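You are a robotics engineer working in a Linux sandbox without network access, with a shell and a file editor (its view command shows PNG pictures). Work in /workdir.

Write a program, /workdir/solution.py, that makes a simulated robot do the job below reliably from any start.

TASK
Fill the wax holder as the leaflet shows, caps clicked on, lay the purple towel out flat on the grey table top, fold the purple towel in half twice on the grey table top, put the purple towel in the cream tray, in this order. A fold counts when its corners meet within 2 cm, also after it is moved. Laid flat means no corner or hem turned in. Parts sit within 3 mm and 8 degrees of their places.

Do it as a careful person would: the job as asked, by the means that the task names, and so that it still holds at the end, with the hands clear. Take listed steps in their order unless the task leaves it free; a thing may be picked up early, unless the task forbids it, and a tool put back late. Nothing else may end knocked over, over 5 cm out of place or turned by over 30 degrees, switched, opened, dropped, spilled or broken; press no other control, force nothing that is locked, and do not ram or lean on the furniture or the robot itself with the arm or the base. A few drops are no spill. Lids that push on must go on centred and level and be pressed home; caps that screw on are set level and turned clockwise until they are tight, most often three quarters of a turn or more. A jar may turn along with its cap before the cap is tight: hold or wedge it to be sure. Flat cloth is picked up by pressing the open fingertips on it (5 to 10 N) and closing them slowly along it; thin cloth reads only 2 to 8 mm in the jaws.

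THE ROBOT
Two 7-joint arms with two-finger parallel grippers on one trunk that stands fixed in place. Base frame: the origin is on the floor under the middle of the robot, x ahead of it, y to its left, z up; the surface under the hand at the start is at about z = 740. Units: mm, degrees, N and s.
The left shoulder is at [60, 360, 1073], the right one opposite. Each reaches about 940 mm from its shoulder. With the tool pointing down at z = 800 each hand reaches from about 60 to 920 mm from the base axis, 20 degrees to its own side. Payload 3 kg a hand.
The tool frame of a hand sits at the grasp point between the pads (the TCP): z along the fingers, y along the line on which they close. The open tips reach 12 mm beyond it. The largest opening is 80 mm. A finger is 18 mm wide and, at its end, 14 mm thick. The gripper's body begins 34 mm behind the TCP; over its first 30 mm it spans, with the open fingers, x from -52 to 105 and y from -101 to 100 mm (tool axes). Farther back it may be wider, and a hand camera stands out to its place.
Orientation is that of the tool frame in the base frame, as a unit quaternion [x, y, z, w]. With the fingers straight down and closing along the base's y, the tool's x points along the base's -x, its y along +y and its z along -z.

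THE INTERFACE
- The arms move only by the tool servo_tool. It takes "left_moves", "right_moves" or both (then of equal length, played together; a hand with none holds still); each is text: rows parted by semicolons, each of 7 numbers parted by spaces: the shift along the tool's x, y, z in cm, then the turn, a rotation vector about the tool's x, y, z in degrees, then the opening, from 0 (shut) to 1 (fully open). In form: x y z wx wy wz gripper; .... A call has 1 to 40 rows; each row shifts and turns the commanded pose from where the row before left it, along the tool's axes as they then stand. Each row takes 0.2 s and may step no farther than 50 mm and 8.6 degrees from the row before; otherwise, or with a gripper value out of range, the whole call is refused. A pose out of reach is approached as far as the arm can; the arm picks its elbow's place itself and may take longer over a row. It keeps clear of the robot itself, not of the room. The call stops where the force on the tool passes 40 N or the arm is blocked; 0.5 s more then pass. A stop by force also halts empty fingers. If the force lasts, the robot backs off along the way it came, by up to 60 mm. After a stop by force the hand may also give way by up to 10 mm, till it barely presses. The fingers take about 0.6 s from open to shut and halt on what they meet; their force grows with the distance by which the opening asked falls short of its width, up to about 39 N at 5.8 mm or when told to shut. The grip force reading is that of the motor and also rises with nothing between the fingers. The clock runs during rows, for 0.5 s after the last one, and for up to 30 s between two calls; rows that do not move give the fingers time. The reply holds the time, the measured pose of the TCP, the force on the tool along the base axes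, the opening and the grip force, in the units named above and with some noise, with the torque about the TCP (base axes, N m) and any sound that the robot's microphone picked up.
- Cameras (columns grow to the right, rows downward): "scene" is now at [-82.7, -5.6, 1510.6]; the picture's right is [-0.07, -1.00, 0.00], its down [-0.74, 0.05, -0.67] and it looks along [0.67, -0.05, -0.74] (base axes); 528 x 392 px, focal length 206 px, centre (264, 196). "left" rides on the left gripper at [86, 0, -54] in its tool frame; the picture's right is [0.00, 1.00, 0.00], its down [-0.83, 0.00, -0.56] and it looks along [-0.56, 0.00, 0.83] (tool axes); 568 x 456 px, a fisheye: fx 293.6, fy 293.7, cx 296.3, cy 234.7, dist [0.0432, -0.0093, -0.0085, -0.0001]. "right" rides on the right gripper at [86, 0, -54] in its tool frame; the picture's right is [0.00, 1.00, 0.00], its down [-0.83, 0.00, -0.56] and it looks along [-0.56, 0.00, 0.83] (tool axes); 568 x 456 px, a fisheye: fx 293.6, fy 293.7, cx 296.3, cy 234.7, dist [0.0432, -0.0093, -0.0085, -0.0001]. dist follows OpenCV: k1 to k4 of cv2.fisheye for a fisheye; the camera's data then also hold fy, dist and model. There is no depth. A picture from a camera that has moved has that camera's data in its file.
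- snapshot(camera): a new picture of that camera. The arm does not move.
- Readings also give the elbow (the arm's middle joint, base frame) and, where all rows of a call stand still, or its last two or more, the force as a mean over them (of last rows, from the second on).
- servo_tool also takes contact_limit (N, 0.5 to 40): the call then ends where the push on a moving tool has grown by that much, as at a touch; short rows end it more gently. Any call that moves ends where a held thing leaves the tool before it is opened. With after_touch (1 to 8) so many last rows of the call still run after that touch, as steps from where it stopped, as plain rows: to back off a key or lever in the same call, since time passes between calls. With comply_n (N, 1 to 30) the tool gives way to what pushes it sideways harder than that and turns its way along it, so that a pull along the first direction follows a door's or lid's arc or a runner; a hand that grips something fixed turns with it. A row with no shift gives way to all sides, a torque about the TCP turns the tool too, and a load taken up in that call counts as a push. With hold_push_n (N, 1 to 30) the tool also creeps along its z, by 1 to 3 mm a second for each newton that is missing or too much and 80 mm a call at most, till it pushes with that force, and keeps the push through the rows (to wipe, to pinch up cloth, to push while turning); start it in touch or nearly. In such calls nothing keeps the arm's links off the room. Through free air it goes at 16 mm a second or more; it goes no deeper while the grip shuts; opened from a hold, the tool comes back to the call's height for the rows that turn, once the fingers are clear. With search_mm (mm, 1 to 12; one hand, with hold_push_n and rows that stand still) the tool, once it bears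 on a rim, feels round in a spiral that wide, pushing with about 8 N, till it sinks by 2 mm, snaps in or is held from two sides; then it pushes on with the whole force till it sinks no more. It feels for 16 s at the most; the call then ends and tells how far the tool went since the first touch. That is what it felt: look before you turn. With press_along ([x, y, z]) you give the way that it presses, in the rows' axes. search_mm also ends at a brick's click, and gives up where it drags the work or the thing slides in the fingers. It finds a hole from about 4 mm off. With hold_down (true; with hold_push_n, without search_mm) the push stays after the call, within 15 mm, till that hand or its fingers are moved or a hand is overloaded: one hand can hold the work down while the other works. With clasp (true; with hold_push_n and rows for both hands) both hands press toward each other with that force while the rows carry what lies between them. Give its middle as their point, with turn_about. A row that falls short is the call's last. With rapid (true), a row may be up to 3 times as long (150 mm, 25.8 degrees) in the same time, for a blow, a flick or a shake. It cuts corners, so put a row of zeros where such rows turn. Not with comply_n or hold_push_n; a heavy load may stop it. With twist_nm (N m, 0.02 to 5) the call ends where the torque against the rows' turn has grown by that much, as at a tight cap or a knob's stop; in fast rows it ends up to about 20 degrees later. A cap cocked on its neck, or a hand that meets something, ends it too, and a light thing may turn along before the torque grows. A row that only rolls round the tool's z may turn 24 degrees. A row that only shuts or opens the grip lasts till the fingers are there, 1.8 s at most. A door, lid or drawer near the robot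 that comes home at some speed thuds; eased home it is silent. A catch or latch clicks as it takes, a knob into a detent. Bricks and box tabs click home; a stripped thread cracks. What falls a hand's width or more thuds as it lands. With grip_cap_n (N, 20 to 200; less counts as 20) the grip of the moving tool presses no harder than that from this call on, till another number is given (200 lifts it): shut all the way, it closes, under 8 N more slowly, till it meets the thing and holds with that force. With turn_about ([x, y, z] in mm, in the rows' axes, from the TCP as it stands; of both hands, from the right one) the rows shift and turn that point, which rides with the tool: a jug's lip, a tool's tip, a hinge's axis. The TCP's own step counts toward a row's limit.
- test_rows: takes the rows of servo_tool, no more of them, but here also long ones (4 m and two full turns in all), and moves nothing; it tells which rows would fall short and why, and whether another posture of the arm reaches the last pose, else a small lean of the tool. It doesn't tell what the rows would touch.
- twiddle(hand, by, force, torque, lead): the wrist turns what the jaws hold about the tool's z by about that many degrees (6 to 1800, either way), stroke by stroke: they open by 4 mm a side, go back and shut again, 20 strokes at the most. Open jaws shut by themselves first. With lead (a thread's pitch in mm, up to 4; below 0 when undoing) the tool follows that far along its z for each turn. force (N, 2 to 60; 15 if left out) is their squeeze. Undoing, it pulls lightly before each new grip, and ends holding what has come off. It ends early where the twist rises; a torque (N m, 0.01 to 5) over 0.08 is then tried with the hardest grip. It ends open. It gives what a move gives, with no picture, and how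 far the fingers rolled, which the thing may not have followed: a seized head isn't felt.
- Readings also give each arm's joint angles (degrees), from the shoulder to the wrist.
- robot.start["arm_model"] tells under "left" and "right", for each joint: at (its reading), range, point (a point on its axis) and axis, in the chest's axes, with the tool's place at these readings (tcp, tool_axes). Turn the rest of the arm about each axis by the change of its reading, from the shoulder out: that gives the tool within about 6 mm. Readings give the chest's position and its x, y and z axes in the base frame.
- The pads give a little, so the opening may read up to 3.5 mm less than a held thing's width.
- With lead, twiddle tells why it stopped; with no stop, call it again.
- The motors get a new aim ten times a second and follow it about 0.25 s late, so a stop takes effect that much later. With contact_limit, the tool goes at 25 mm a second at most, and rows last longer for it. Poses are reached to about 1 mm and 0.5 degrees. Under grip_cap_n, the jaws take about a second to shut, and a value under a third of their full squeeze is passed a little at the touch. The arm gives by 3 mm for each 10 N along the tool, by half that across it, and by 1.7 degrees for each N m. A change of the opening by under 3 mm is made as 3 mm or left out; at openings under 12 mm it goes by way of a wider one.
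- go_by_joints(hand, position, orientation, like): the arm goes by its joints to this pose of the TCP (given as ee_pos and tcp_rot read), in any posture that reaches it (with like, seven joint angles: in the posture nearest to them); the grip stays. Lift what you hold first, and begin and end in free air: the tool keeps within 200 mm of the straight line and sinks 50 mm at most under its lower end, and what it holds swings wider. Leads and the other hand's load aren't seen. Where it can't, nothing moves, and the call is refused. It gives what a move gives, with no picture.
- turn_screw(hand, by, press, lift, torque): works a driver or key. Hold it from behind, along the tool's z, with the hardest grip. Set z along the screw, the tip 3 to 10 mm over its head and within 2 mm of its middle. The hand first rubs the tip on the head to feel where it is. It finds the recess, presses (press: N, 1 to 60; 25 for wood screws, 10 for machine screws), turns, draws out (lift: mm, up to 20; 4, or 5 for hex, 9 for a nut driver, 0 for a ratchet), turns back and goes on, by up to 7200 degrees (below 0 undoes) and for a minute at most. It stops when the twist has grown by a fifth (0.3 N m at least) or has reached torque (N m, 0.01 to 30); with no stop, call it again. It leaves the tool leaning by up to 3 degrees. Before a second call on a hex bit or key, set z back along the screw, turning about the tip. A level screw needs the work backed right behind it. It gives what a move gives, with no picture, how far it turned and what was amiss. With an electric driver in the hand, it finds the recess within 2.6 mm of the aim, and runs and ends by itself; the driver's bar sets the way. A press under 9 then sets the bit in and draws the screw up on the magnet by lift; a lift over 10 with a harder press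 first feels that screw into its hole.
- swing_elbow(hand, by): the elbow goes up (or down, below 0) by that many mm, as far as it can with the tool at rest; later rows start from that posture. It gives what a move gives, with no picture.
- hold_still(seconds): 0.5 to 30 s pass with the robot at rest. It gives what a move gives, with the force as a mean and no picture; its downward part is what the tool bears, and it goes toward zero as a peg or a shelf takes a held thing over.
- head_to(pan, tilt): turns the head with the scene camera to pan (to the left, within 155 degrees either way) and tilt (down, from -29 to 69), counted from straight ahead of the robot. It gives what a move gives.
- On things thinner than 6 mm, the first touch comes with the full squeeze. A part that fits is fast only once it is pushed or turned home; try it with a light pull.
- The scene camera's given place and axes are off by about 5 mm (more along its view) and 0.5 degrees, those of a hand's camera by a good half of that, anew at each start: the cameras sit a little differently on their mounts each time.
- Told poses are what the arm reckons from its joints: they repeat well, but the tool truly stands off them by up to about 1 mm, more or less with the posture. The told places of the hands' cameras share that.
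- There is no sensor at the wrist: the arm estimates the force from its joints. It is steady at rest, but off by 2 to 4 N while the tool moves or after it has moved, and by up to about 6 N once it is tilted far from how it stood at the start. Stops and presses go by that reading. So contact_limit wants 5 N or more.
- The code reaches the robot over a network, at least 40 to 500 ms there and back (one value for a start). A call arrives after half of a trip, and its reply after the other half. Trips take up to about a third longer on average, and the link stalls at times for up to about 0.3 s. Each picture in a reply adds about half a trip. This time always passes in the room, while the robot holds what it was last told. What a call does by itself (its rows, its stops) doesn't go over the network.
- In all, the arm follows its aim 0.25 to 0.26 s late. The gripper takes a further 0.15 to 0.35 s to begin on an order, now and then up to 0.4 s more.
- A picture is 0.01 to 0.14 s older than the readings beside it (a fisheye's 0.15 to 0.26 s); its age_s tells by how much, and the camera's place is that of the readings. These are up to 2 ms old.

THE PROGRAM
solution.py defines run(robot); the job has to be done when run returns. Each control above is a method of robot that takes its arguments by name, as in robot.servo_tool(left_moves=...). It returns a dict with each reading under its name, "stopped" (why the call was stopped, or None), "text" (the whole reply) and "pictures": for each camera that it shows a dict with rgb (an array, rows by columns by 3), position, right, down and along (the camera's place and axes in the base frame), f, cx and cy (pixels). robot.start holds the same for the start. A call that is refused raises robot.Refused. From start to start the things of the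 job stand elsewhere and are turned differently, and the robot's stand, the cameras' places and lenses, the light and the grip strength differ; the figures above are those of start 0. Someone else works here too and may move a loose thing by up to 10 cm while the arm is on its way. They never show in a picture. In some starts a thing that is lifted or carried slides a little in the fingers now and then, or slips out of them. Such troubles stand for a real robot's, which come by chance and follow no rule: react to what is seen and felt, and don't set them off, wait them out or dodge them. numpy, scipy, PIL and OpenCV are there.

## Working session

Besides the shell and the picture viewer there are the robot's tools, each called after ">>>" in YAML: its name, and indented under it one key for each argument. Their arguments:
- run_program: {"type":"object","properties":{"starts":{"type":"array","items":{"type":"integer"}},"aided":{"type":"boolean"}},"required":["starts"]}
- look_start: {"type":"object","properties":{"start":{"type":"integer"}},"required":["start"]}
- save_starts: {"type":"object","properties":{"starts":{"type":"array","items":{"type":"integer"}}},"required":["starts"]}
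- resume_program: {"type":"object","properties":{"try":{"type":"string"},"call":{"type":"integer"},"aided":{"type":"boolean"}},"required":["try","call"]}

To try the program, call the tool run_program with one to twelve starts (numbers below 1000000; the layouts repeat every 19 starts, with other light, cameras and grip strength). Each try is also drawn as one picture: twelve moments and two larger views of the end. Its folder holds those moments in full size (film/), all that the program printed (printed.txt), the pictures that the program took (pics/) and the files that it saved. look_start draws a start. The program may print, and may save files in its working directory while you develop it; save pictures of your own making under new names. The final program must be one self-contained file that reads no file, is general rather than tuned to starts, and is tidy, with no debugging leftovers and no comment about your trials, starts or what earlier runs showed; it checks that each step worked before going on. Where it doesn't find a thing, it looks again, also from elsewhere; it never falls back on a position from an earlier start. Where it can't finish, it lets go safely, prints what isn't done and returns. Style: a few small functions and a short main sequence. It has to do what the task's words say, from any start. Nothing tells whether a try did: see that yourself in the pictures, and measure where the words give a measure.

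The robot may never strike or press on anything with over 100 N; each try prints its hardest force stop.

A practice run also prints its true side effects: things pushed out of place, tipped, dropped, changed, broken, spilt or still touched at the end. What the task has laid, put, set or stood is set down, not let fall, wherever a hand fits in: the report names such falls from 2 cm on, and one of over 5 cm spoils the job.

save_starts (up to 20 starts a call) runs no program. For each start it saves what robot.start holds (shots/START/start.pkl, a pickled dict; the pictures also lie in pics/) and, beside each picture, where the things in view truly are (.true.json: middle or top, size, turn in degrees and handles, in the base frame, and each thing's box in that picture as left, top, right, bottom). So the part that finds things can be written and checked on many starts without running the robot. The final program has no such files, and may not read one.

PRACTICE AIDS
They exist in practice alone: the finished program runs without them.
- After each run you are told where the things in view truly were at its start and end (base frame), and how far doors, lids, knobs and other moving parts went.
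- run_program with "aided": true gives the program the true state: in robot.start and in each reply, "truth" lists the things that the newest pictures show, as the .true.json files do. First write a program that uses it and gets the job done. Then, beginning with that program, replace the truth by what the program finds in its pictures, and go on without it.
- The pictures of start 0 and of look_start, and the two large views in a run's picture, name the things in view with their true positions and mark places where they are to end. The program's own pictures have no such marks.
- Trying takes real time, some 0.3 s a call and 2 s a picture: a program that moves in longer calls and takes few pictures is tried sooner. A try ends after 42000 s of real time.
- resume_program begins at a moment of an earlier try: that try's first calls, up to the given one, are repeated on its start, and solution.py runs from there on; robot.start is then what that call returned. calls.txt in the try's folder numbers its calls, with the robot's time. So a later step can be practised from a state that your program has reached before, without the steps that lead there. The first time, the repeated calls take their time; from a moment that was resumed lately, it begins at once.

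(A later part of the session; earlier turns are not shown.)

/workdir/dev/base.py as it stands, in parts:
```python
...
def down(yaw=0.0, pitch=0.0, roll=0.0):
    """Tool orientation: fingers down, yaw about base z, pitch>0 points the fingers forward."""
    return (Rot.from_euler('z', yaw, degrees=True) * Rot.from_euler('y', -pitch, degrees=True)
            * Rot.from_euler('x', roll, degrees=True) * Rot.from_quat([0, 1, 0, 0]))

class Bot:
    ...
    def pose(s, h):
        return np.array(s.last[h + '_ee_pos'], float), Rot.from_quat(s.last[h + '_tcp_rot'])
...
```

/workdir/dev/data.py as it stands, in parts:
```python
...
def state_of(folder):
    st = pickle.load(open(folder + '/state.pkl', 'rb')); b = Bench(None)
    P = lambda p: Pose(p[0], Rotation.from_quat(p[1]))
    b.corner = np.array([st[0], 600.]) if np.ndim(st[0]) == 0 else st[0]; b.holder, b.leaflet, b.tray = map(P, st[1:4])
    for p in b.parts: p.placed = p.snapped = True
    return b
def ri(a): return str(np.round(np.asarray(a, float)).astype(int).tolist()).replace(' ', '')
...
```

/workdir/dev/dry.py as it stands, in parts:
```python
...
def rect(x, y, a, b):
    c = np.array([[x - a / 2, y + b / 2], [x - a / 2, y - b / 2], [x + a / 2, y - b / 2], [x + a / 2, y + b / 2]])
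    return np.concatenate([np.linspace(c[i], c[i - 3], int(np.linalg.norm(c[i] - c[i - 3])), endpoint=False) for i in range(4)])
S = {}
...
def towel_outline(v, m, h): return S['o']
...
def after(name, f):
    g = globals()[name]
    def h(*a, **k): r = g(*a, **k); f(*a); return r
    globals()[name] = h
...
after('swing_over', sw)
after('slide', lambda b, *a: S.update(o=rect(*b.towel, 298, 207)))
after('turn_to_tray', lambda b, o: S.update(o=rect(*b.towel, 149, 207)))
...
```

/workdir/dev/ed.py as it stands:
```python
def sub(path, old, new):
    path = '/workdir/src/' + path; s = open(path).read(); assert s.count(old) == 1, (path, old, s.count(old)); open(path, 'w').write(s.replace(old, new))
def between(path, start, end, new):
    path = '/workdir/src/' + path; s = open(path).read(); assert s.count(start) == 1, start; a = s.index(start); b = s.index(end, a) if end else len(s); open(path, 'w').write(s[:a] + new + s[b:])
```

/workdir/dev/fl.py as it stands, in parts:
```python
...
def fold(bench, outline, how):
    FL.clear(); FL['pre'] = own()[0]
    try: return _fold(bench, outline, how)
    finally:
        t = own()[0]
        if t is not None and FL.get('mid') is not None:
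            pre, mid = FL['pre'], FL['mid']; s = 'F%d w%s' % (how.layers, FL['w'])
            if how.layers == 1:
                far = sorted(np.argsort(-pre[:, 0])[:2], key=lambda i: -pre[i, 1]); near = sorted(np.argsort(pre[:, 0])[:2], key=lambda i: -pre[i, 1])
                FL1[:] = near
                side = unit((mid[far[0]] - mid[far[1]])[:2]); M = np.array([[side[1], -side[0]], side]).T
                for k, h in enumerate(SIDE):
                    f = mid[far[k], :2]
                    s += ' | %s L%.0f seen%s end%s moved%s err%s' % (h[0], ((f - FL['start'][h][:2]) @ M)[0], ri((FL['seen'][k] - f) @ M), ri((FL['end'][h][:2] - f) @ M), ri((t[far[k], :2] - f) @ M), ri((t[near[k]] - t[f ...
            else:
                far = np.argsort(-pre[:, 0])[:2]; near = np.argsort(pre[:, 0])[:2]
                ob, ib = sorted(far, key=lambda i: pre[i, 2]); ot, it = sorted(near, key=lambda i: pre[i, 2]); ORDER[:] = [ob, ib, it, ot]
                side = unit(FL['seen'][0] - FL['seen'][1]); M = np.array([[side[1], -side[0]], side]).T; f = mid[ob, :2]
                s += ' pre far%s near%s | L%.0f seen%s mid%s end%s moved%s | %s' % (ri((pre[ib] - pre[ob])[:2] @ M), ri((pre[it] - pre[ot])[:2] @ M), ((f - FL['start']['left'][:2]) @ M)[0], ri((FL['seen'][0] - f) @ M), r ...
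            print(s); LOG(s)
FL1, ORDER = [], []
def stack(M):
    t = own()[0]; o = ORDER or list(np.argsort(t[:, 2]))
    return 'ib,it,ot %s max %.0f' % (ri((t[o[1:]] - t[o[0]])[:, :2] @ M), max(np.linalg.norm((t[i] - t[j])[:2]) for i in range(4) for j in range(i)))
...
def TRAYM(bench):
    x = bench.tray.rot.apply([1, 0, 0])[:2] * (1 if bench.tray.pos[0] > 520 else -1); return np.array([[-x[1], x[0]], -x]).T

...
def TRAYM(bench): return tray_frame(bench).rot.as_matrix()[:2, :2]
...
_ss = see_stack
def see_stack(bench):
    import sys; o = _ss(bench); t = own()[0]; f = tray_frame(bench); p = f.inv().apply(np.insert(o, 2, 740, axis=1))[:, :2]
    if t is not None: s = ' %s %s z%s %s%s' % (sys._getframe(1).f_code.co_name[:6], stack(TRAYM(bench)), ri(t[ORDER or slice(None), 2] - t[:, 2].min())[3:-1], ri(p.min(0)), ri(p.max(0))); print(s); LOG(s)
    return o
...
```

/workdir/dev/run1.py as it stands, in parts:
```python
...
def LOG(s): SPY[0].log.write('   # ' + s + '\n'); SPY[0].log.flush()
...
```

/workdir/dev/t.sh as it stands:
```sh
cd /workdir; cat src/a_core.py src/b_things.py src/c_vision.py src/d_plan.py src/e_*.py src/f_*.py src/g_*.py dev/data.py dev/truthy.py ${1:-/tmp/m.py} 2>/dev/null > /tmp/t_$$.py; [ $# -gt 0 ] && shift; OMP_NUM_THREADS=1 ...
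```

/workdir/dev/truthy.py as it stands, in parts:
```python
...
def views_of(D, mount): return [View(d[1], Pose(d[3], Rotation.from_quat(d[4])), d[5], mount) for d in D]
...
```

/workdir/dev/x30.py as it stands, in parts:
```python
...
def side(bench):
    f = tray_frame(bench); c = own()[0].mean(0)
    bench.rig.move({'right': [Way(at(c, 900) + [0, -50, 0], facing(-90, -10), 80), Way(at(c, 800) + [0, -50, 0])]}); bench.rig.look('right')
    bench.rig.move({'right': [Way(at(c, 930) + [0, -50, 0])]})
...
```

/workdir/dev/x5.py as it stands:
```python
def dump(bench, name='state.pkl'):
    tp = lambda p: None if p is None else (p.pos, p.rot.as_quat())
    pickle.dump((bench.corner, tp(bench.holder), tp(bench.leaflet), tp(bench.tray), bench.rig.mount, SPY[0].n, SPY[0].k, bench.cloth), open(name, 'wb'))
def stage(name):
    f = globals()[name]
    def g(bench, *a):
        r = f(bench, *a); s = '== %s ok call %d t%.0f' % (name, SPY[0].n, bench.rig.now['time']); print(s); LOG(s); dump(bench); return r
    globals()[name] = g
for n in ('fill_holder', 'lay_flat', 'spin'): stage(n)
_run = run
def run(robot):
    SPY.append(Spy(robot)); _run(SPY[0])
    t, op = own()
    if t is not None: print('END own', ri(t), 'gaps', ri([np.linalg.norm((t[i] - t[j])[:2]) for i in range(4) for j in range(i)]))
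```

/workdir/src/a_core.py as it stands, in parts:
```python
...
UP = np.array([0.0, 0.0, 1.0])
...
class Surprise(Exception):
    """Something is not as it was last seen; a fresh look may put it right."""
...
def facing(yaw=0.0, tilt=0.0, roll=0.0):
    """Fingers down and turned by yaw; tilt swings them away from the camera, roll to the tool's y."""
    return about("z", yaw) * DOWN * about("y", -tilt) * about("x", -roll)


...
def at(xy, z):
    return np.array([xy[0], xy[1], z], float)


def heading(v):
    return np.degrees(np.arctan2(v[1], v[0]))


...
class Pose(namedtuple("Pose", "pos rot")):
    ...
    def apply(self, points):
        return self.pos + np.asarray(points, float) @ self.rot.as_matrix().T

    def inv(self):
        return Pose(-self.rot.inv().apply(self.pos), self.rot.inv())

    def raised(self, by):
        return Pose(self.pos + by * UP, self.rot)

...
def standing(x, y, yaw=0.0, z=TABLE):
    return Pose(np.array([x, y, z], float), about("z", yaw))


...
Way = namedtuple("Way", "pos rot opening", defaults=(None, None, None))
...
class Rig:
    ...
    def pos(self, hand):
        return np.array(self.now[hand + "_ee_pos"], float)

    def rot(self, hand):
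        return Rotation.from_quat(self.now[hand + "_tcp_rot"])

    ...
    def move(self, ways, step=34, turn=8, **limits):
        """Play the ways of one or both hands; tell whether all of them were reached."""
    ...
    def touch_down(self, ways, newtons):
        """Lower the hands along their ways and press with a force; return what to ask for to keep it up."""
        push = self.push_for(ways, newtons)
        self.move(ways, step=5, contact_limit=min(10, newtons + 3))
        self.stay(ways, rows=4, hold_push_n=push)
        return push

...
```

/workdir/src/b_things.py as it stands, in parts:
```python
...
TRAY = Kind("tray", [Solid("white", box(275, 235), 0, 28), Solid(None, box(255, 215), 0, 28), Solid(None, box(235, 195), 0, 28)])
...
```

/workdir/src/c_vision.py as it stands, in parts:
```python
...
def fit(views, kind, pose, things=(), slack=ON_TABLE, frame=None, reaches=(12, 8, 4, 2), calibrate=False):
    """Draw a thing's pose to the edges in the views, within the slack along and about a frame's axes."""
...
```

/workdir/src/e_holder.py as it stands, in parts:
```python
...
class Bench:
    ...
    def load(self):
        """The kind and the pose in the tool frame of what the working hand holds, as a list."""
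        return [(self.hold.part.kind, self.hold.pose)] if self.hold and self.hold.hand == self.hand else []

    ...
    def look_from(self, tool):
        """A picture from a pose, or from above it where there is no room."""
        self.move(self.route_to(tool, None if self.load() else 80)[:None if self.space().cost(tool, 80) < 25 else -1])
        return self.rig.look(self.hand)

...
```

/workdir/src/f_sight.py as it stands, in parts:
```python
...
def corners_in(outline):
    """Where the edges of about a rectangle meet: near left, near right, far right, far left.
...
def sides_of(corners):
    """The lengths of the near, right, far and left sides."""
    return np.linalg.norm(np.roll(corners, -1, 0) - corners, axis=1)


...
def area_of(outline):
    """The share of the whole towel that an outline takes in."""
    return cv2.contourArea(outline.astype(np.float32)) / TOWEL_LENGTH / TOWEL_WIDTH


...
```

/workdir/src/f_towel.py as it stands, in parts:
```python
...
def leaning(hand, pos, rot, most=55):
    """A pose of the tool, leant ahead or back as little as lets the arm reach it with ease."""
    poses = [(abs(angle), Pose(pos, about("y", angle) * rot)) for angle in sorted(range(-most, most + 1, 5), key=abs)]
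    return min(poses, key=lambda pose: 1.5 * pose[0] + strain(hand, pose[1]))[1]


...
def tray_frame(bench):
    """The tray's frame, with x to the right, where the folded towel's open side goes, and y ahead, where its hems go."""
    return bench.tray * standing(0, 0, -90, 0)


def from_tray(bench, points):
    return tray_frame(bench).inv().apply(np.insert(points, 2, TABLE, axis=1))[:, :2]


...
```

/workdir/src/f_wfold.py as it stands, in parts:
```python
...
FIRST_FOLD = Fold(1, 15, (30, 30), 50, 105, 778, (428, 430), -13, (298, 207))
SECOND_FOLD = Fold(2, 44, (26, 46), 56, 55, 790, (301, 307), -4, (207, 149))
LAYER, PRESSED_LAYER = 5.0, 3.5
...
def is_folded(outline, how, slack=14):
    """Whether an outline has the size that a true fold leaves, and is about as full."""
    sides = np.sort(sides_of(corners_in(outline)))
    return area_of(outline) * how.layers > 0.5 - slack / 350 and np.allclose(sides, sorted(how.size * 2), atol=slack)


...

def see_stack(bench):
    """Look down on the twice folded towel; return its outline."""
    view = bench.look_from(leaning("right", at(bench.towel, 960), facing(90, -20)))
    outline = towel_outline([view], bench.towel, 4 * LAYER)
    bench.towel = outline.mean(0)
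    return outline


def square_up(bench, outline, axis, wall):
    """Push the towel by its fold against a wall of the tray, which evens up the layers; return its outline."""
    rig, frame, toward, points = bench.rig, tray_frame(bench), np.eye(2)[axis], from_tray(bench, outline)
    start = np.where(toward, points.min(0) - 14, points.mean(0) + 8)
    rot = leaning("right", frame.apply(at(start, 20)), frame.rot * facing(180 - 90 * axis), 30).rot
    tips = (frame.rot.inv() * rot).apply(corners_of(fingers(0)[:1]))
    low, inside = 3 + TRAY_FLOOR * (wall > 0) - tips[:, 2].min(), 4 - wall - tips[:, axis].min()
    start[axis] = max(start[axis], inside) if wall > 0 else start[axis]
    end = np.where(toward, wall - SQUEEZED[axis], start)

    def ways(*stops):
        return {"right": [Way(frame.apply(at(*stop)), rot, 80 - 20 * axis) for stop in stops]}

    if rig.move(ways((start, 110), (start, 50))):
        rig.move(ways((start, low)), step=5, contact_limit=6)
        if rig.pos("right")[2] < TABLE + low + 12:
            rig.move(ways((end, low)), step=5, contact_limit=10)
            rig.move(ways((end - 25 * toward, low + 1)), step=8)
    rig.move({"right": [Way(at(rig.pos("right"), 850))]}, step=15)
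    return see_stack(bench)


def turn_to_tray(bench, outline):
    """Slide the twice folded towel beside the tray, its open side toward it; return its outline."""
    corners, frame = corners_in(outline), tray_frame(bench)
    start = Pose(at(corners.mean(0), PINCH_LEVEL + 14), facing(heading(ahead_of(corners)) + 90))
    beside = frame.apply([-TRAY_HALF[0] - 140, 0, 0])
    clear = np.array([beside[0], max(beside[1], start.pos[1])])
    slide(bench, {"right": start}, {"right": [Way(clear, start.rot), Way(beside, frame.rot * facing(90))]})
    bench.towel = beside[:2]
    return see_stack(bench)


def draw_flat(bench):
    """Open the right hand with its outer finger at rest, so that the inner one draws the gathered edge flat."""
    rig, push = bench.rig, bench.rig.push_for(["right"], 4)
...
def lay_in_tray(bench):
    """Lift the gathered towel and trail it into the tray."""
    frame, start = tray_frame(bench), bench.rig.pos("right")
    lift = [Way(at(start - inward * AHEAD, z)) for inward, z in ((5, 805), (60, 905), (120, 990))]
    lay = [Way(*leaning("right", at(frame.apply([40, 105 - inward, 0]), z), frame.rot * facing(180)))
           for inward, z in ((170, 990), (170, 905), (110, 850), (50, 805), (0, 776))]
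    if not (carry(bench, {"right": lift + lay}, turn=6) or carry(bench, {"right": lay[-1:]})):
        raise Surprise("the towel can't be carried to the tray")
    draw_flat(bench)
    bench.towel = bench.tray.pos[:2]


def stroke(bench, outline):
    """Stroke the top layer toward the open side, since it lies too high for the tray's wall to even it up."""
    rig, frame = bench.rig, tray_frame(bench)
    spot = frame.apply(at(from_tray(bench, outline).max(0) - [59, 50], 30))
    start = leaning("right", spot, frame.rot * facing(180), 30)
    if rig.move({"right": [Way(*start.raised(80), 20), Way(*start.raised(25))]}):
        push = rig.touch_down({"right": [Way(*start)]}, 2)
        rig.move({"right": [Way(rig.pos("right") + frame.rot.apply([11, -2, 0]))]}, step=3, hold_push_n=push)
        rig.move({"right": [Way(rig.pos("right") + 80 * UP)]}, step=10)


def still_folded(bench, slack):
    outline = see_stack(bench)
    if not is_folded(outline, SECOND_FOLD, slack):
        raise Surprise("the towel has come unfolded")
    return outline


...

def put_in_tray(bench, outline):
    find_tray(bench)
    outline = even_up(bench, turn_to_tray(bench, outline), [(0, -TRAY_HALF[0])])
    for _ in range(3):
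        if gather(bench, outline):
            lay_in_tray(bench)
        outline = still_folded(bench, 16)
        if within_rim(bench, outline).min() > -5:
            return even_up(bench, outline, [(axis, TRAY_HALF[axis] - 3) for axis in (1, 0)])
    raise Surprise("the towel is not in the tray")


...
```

```bash
cd /workdir && PYTHONPATH=dev python3 - <<'EOF'
from ed import *
f='f_wfold.py'
sub(f, '(301, 307)', '(304, 310)')
sub(f, 'frame.apply([40, 105 - inward, 0])', 'frame.apply([28, 105 - inward, 0])')
s=open('src/'+f).read()
a=s.index('def see_stack('); b=s.index('def square_up(')
s=s[:a]+'''def see_stack(bench, slack=30):
    """Look down on the twice folded towel and on the tray, which slides easily; return the towel's outline."""
    view = bench.look_from(leaning("right", at(bench.towel, 960), facing(90, -20)))
    outline, tray = towel_outline([view], bench.towel, 4 * LAYER), fit([view], TRAY, bench.tray)
    bench.towel, bench.tray = outline.mean(0), tray.pose if tray.score > 0.45 else bench.tray
    if not is_folded(outline, SECOND_FOLD, slack):
        raise Surprise("the towel has come unfolded")
    return outline


'''+s[b:]
a=s.index('def stroke('); b=s.index('def put_in_tray(')
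s=s[:a]+'''def stroke(bench, spot, length):
    """Press lightly on the folded towel at a spot in the tray's frame and stroke it toward its open side."""
    rig, frame = bench.rig, tray_frame(bench)
    start = leaning("right", frame.apply(at(spot, 30)), frame.rot * facing(180), 30)
    if rig.move({"right": [Way(*start.raised(80), 20), Way(*start.raised(35))]}):
        push = rig.touch_down({"right": [Way(*start)]}, 2)
        rig.move({"right": [Way(rig.pos("right") + length * frame.rot.apply([1, -0.2, 0]))]}, step=3, hold_push_n=push)
        rig.move({"right": [Way(rig.pos("right") + 80 * UP)]}, step=10)


def even_up(bench, outline, walls):
    """Bring the folded towel's corners together against walls of the tray; return its outline.

    The top layer lies too high for a wall, so it is stroked up to it, and its corner is patted down.
    """
    for axis, wall in walls:
        outline = square_up(bench, outline, axis, wall)
    for inset, length in [((59, 50), 11)] * len(walls) + [((30, 38), 1)]:
        points = from_tray(bench, outline)
        if points[points[:, 1] > points[:, 1].max() - 35, 0].max() > wall + 1:
            break
        stroke(bench, points.max(0) - inset, length)
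        outline = see_stack(bench)
    return outline


'''+s[b:]
s=s.replace('outline = still_folded(bench, 16)', 'outline = see_stack(bench, 16)')
open('src/'+f,'w').write(s)
s=open('dev/fl.py').read()
s=s.replace('def see_stack(bench):\n    import sys; o = _ss(bench)', 'def see_stack(bench, *a):\n    import sys; o = _ss(bench, *a)')
s=s.replace("s = ' %s %s z%s %s%s' % (sys._getframe(1).f_code.co_name[:6], stack(TRAYM(bench)), ri(t[ORDER or slice(None), 2] - t[:, 2].min())[3:-1], ri(p.min(0)), ri(p.max(0))); print(s); LOG(s)", "s = ' %s %s z%s %s%s' % (sys._getframe(1).f_code.co_name[:6], stack(TRAYM(bench)), ri(t[ORDER or slice(None), 2] - t[:, 2].min()), ri(p.min(0)), ri(p.max(0))); print(s[1] + s.split()[4], end=' '); LOG(s)")
s=s.replace("            print(s); LOG(s)\nFL1", "            LOG(s)\nFL1")
open('dev/fl.py','w').write(s)
s=open('dev/dry.py').read()
s=s.replace("after('slide', lambda b, *a: S.update(o=rect(*b.towel, 298, 207)))", "after('slide', lambda b, st, w: S.update(o=rect(*b.towel, 298, 207) if len(w['right']) == 3 else rect(*w['right'][-1].pos[:2], 207, 149)))\ndef fit(v, k, p): return namedtuple('F', 'pose score')(p, 1)")
open('dev/dry.py','w').write(s)
EOF
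sh dev/t.sh dev/dry.py
cat > /tmp/m.py <<'EOF'
import re
def one(job):
    folder, k, tag = job
    d = pickle.load(open(folder + '/d%03d.pkl' % k, 'rb')); v = views_of([d], d[6])[0]; b = state_of(folder)
    T = {t['name']: t for t in d[2]}; tt = T.get('cream tray')
    f = fit([v], TRAY, b.tray)
    o = towel_outline([v], np.array(T['purple towel']['centre'][:2], float), 20)
    true = standing(*tt['centre'][:2], tt['yaw']) if tt else b.tray
    e = np.r_[true.inv().apply(f.pose.pos)[:2], heading((true.rot.inv() * f.pose.rot).apply([1, 0, 0]))]
    return folder[5:], tag, k, e, f.score, area_of(o) * 2, abs(np.sort(sides_of(corners_in(o))) - sorted(SECOND_FOLD.size * 2)).max()
jobs = []
for folder in sorted(glob.glob('runs/116_*') + glob.glob('runs/120_*')):
    for l in open(folder + '/log.txt'):
        if '# look d' in l: k = int(l.split('look d')[1])
        m = re.match(r'\s+#\s+(square|still_|turn_t) ', l)
        if m: jobs.append((folder, k, m.group(1)))
from multiprocessing import Pool
with Pool(6) as P: R = P.map(one, jobs)
print(len(R), 'score', np.percentile([r[4] for r in R], [0, 5, 50]), 'area', np.percentile([r[5] for r in R], [0, 5, 50]), 'side', np.percentile([r[6] for r in R], [50, 95, 100]))
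for r in R:
    if abs(r[3]).max() > 2.2 or r[4] < 0.45: print(*r[:3], np.round(r[3], 1), round(r[4], 2))
EOF
sh dev/t.sh
```

```text
dry ok 136
dry ok 136
168 score [0.45003403 0.57238076 0.80177414] area [0.44750625 0.4749141  0.49648707] side [ 9.60890342 15.30650423 19.21314027]
116_start414 turn_t 85 [-0.2 -0.6 90. ] 0.89
116_start414 square 86 [ 0.6 -0.6 89.9] 0.88
116_start414 still_ 87 [ 0.8 -0.7 90. ] 0.78
116_start414 still_ 89 [ 0.3 -0.8 90.1] 0.94
116_start414 square 90 [ 0.3 -0.8 90. ] 0.84
116_start414 square 91 [ 0.4 -0.6 90.1] 0.68
116_start414 still_ 92 [ 0.3 -0.5 89.8] 0.65
116_start415 turn_t 149 [ 0.4 -0.3 90.1] 0.88
116_start415 square 150 [ 0.5 -0.2 90. ] 0.84
116_start415 still_ 151 [ 0.3  0.  89.9] 0.75
116_start415 still_ 153 [ 0.5 -0.2 90.1] 0.87
116_start415 square 154 [ 0.1 -0.4 90. ] 0.74
116_start415 square 155 [ 0.4 -0.2 90.1] 0.71
116_start415 still_ 156 [-0.4 -0.3 89.8] 0.58
116_start416 turn_t 143 [-0.8  0.  90.1] 0.91
116_start416 square 144 [-0.4  0.2 90.1] 0.9
116_start416 still_ 145 [-0.3  0.2 90.1] 0.87
116_start416 still_ 147 [ 0.2  0.1 90.1] 0.95
116_start416 square 148 [ 0.3 -0.1 90.1] 0.85
116_start416 square 149 [ 0.6 -0.1 90.1] 0.81
116_start416 still_ 150 [ 0.3  0.  89.8] 0.79
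116_start417 turn_t 83 [-0.6  0.2 90.1] 0.8
116_start417 square 84 [-0.2 -0.3 90. ] 0.64
116_start417 still_ 85 [-0.2 -0.1 90. ] 0.69
116_start417 still_ 87 [-0.1 -0.1 90. ] 0.92
116_start417 square 88 [-0.5 -0.  90. ] 0.8
116_start417 square 89 [-0.5 -0.1 90. ] 0.76
116_start417 still_ 90 [-0.6  0.2 89.7] 0.67
116_start418 turn_t 122 [-0.2  0.2 90.1] 0.68
116_start418 square 123 [ 0.2  0.4 90.3] 0.71
116_start418 still_ 124 [ 0.4 -0.2 90.1] 0.54
116_start418 still_ 126 [ 0.7 -0.1 90.2] 0.9
116_start418 square 127 [ 0.6  0.1 90.2] 0.8
116_start418 square 128 [ 1.  -0.3 90.2] 0.75
116_start418 still_ 129 [ 1.4 -0.  89.9] 0.72
116_start419 turn_t 171 [-0.9  0.2 90.3] 0.77
116_start419 square 172 [-0.3  0.5 90.4] 0.49
116_start419 still_ 173 [ 0.4 -0.2 90.2] 0.6
116_start419 still_ 175 [ 0.4 -0.5 90.2] 0.86
116_start419 square 176 [ 0.4 -0.5 90.2] 0.8
116_start419 square 177 [ 0.5 -0.6 90.2] 0.76
116_start419 still_ 178 [ 0.4 -0.7 90.2] 0.66
116_start420 turn_t 157 [-0.3 -0.7 89.9] 0.93
116_start420 square 158 [-0.1 -1.5 89.7] 0.77
116_start420 still_ 159 [-0.2 -0.8 89.8] 0.75
116_start420 still_ 161 [ 0.5 -0.4 90. ] 0.91
116_start420 square 162 [ 0.4 -0.6 90. ] 0.77
116_start420 square 163 [ 0.7 -0.4 90. ] 0.75
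116_start420 still_ 164 [ 0.3 -0.4 90.2] 0.72
116_start421 turn_t 81 [-0.3 -0.7 90. ] 0.9
116_start421 square 82 [-0.1 -0.7 90. ] 0.91
116_start421 still_ 83 [-0.1 -0.6 90. ] 0.84
116_start421 still_ 85 [ 0.1 -0.4 90. ] 0.93
116_start421 square 86 [-0.1 -0.8 90.1] 0.75
116_start421 square 87 [ 0.2 -0.6 90. ] 0.76
116_start421 still_ 88 [-0.2 -0.8 90.1] 0.78
116_start422 turn_t 113 [-0.5  0.  90. ] 0.87
116_start422 square 114 [-0.2  0.4 90.1] 0.88
116_start422 still_ 115 [-0.3  0.2 90.1] 0.85
116_start422 still_ 117 [-0.2  0.5 90. ] 0.89
116_start422 square 118 [-0.1  0.3 90.1] 0.8
116_start422 square 119 [ 0.   0.2 90.3] 0.78
116_start422 still_ 120 [-0.   0.7 89.9] 0.76
116_start423 turn_t 79 [-1.5 -1.1 89.7] 0.78
116_start423 square 80 [-1.1 -1.1 89.8] 0.45
116_start423 still_ 81 [-0.8 -0.9 89.6] 0.61
116_start423 still_ 83 [-0.7  0.3 89.6] 0.81
116_start423 square 84 [-0.8  1.  89.6] 0.72
116_start423 square 85 [-0.9  1.  89.7] 0.53
116_start423 still_ 86 [-1.1  0.6 90.1] 0.51
116_start424 turn_t 109 [ 0.7  0.6 90.2] 0.93
116_start424 square 110 [ 0.6  0.9 90.3] 0.93
116_start424 still_ 111 [ 0.8  0.7 90.2] 0.92
116_start424 still_ 113 [ 0.7 -0.3 90.2] 0.93
116_start424 square 114 [ 0.7 -0.6 90.2] 0.84
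116_start424 square 115 [ 1.4 -0.4 90.2] 0.81
116_start424 still_ 116 [ 1.5 -0.7 90. ] 0.79
116_start425 turn_t 81 [-0.2 -0.9 90.1] 0.85
116_start425 square 82 [-0.2 -1.5 89.9] 0.79
116_start425 still_ 83 [ 0.1 -1.1 89.9] 0.77
116_start425 still_ 85 [ 0.2 -0.4 90. ] 0.91
116_start425 square 86 [ 0.1 -0.7 90. ] 0.79
116_start425 square 87 [ 0.2 -0.5 90. ] 0.77
116_start425 still_ 88 [ 0.2 -0.5 90.2] 0.67
120_start420 turn_t 75 [-0.  -1.1 89.8] 0.92
120_start420 square 76 [ 0.5 -1.2 89.8] 0.86
120_start420 still_ 77 [-0.3 -0.7 89.8] 0.87
120_start420 still_ 79 [ 0.1 -0.1 90. ] 0.93
120_start420 square 80 [ 0.4 -0.6 90. ] 0.76
120_start420 square 81 [-0.1 -0.2 89.9] 0.78
120_start420 still_ 82 [ 0.6 -0.7 90.5] 0.7
120_start426 turn_t 93 [ 0.1 -0.5 90.1] 0.87
120_start426 square 94 [ 0.  -0.2 90.2] 0.84
120_start426 still_ 95 [ 0.5 -0.6 89.8] 0.82
120_start426 still_ 97 [ 0.3  0.1 90. ] 0.9
120_start426 square 98 [ 0.3  0.3 90.1] 0.83
120_start426 square 99 [ 0.7  0.4 90. ] 0.82
120_start426 still_ 100 [ 0.2 -0.1 90.3] 0.8
120_start427 turn_t 86 [ 0.5  0.1 90.1] 0.91
120_start427 square 87 [ 0.4  0.1 90.1] 0.91
120_start427 still_ 88 [ 0.3  0.2 90.1] 0.9
120_start427 still_ 90 [ 0.5 -0.4 90.1] 0.81
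120_start427 square 91 [ 0.6 -1.1 90. ] 0.68
120_start427 square 92 [ 0.5 -0.5 90.1] 0.73
120_start427 still_ 93 [ 0.4 -0.4 90.5] 0.66
120_start428 turn_t 84 [ 0.2 -0.3 89.9] 0.9
120_start428 square 85 [ 0.2 -0.8 89.9] 0.88
120_start428 still_ 86 [ 0.1 -0.5 89.9] 0.78
120_start428 still_ 88 [-0.1  0.1 89.9] 0.85
120_start428 square 89 [ 0.3 -0.1 89.9] 0.75
120_start428 square 90 [ 0.3  0.6 89.9] 0.72
120_start428 still_ 91 [ 0.2  0.4 89.5] 0.73
120_start429 turn_t 207 [-0.8 -0.4 90.2] 0.79
120_start429 square 208 [-1.  -0.2 90.2] 0.8
120_start429 still_ 209 [-0.2 -0.8 89.9] 0.77
120_start429 still_ 211 [-0.3 -0.6 90.1] 0.93
120_start429 square 212 [-0.1 -0.7 90.1] 0.83
120_start429 square 213 [ 0.3 -0.6 90.1] 0.83
120_start429 still_ 214 [ 0.2 -0.8 90.2] 0.74
120_start430 turn_t 99 [-0.5 -0.2 89.9] 0.9
120_start430 square 100 [ 0.  -0.1 90. ] 0.89
120_start430 still_ 101 [ 0.1  0.2 90.1] 0.86
120_start430 still_ 103 [-0.  -0.  90.2] 0.87
120_start430 square 104 [-0.   0.1 89.8] 0.66
120_start430 square 105 [ 0.2 -0.  90. ] 0.72
120_start430 still_ 106 [-0.1  0.2 90.6] 0.51
120_start431 turn_t 81 [ 0.1 -0.2 90. ] 0.87
120_start431 square 82 [ 0.1 -0.1 90.1] 0.76
120_start431 still_ 83 [ 0.3 -0.5 89.9] 0.63
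120_start431 still_ 85 [ 0.3 -0.5 90. ] 0.85
120_start431 square 86 [ 0.7 -0.6 90. ] 0.72
120_start431 square 87 [ 0.7 -0.4 90. ] 0.7
120_start431 still_ 88 [ 0.5 -0.5 90.1] 0.57
120_start432 turn_t 69 [ 1.1  0.9 90.3] 0.93
120_start432 square 70 [ 0.8  0.9 90.3] 0.91
120_start432 still_ 71 [ 1.   0.6 90.1] 0.9
120_start432 still_ 73 [ 0.8 -0.3 90.3] 0.91
120_start432 square 74 [ 0.6 -0.6 90.2] 0.82
120_start432 square 75 [ 1.2 -0.3 90.3] 0.79
120_start432 still_ 76 [ 1.1  0.1 90.5] 0.77
120_start433 turn_t 112 [-0.9 -1.4 89.8] 0.93
120_start433 square 113 [-0.3 -1.3 89.8] 0.92
120_start433 still_ 114 [ 0.1 -1.  89.8] 0.92
120_start433 still_ 116 [-0.3 -0.6 89.9] 0.93
120_start433 square 117 [-0.3 -0.5 89.8] 0.74
120_start433 square 118 [-0.2 -0.3 90. ] 0.75
120_start433 still_ 119 [-0.1  0.3 89.8] 0.75
120_start434 turn_t 77 [ 0.1 -0.5 90.2] 0.89
120_start434 square 78 [ 3.7  1.4 91.7] 0.64
120_start434 still_ 79 [ 5.2 -1.  90.2] 0.62
120_start434 still_ 81 [ 0.4 -1.8 89.9] 0.86
120_start434 square 82 [ 0.8 -2.1 90. ] 0.73
120_start434 square 83 [ 0.3 -1.8 90.1] 0.53
120_start434 still_ 84 [-0.4 -1.9 90.4] 0.53
120_start435 turn_t 81 [-0.5  0.1 89.9] 0.92
120_start435 square 82 [-0.3  0.4 90. ] 0.93
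120_start435 still_ 83 [-0.1  0.3 90. ] 0.91
120_start435 still_ 85 [ 0.3 -0.2 90. ] 0.93
120_start435 square 86 [ 0.  -0.1 90. ] 0.79
120_start435 square 87 [ 0.4 -0.  90.1] 0.78
120_start435 still_ 88 [ 0.1  0.1 89.5] 0.78
120_start436 turn_t 75 [-0.1 -0.5 90.1] 0.87
120_start436 square 76 [ 0.4 -0.6 90. ] 0.88
120_start436 still_ 77 [ 0.6 -0.6 90.1] 0.9
120_start436 still_ 79 [ 0.8 -0.6 90. ] 0.92
120_start436 square 80 [ 0.8 -0.4 90.1] 0.84
120_start436 square 81 [ 0.8 -0.6 90.1] 0.76
120_start436 still_ 82 [ 0.1 -0.5 90.3] 0.73
```

```bash
cd /workdir && PYTHONPATH=dev python3 - <<'EOF'
from ed import *
sub('f_wfold.py', '''    bench.towel = beside[:2]
    return see_stack(bench)
''', '''    bench.towel = beside[:2]
    outline = see_stack(bench)
    if not np.allclose(np.ptp(from_tray(bench, outline), axis=0), SECOND_FOLD.size[::-1], atol=45):
        raise Surprise("the folded towel did not turn")
    return outline
''')
EOF
sh dev/t.sh dev/dry.py && sh dev/b.sh dev/tw.py dev/fl.py dev/x5.py; cp -r src bak/src_122
```

```text
dry ok 136
dry ok 136
```

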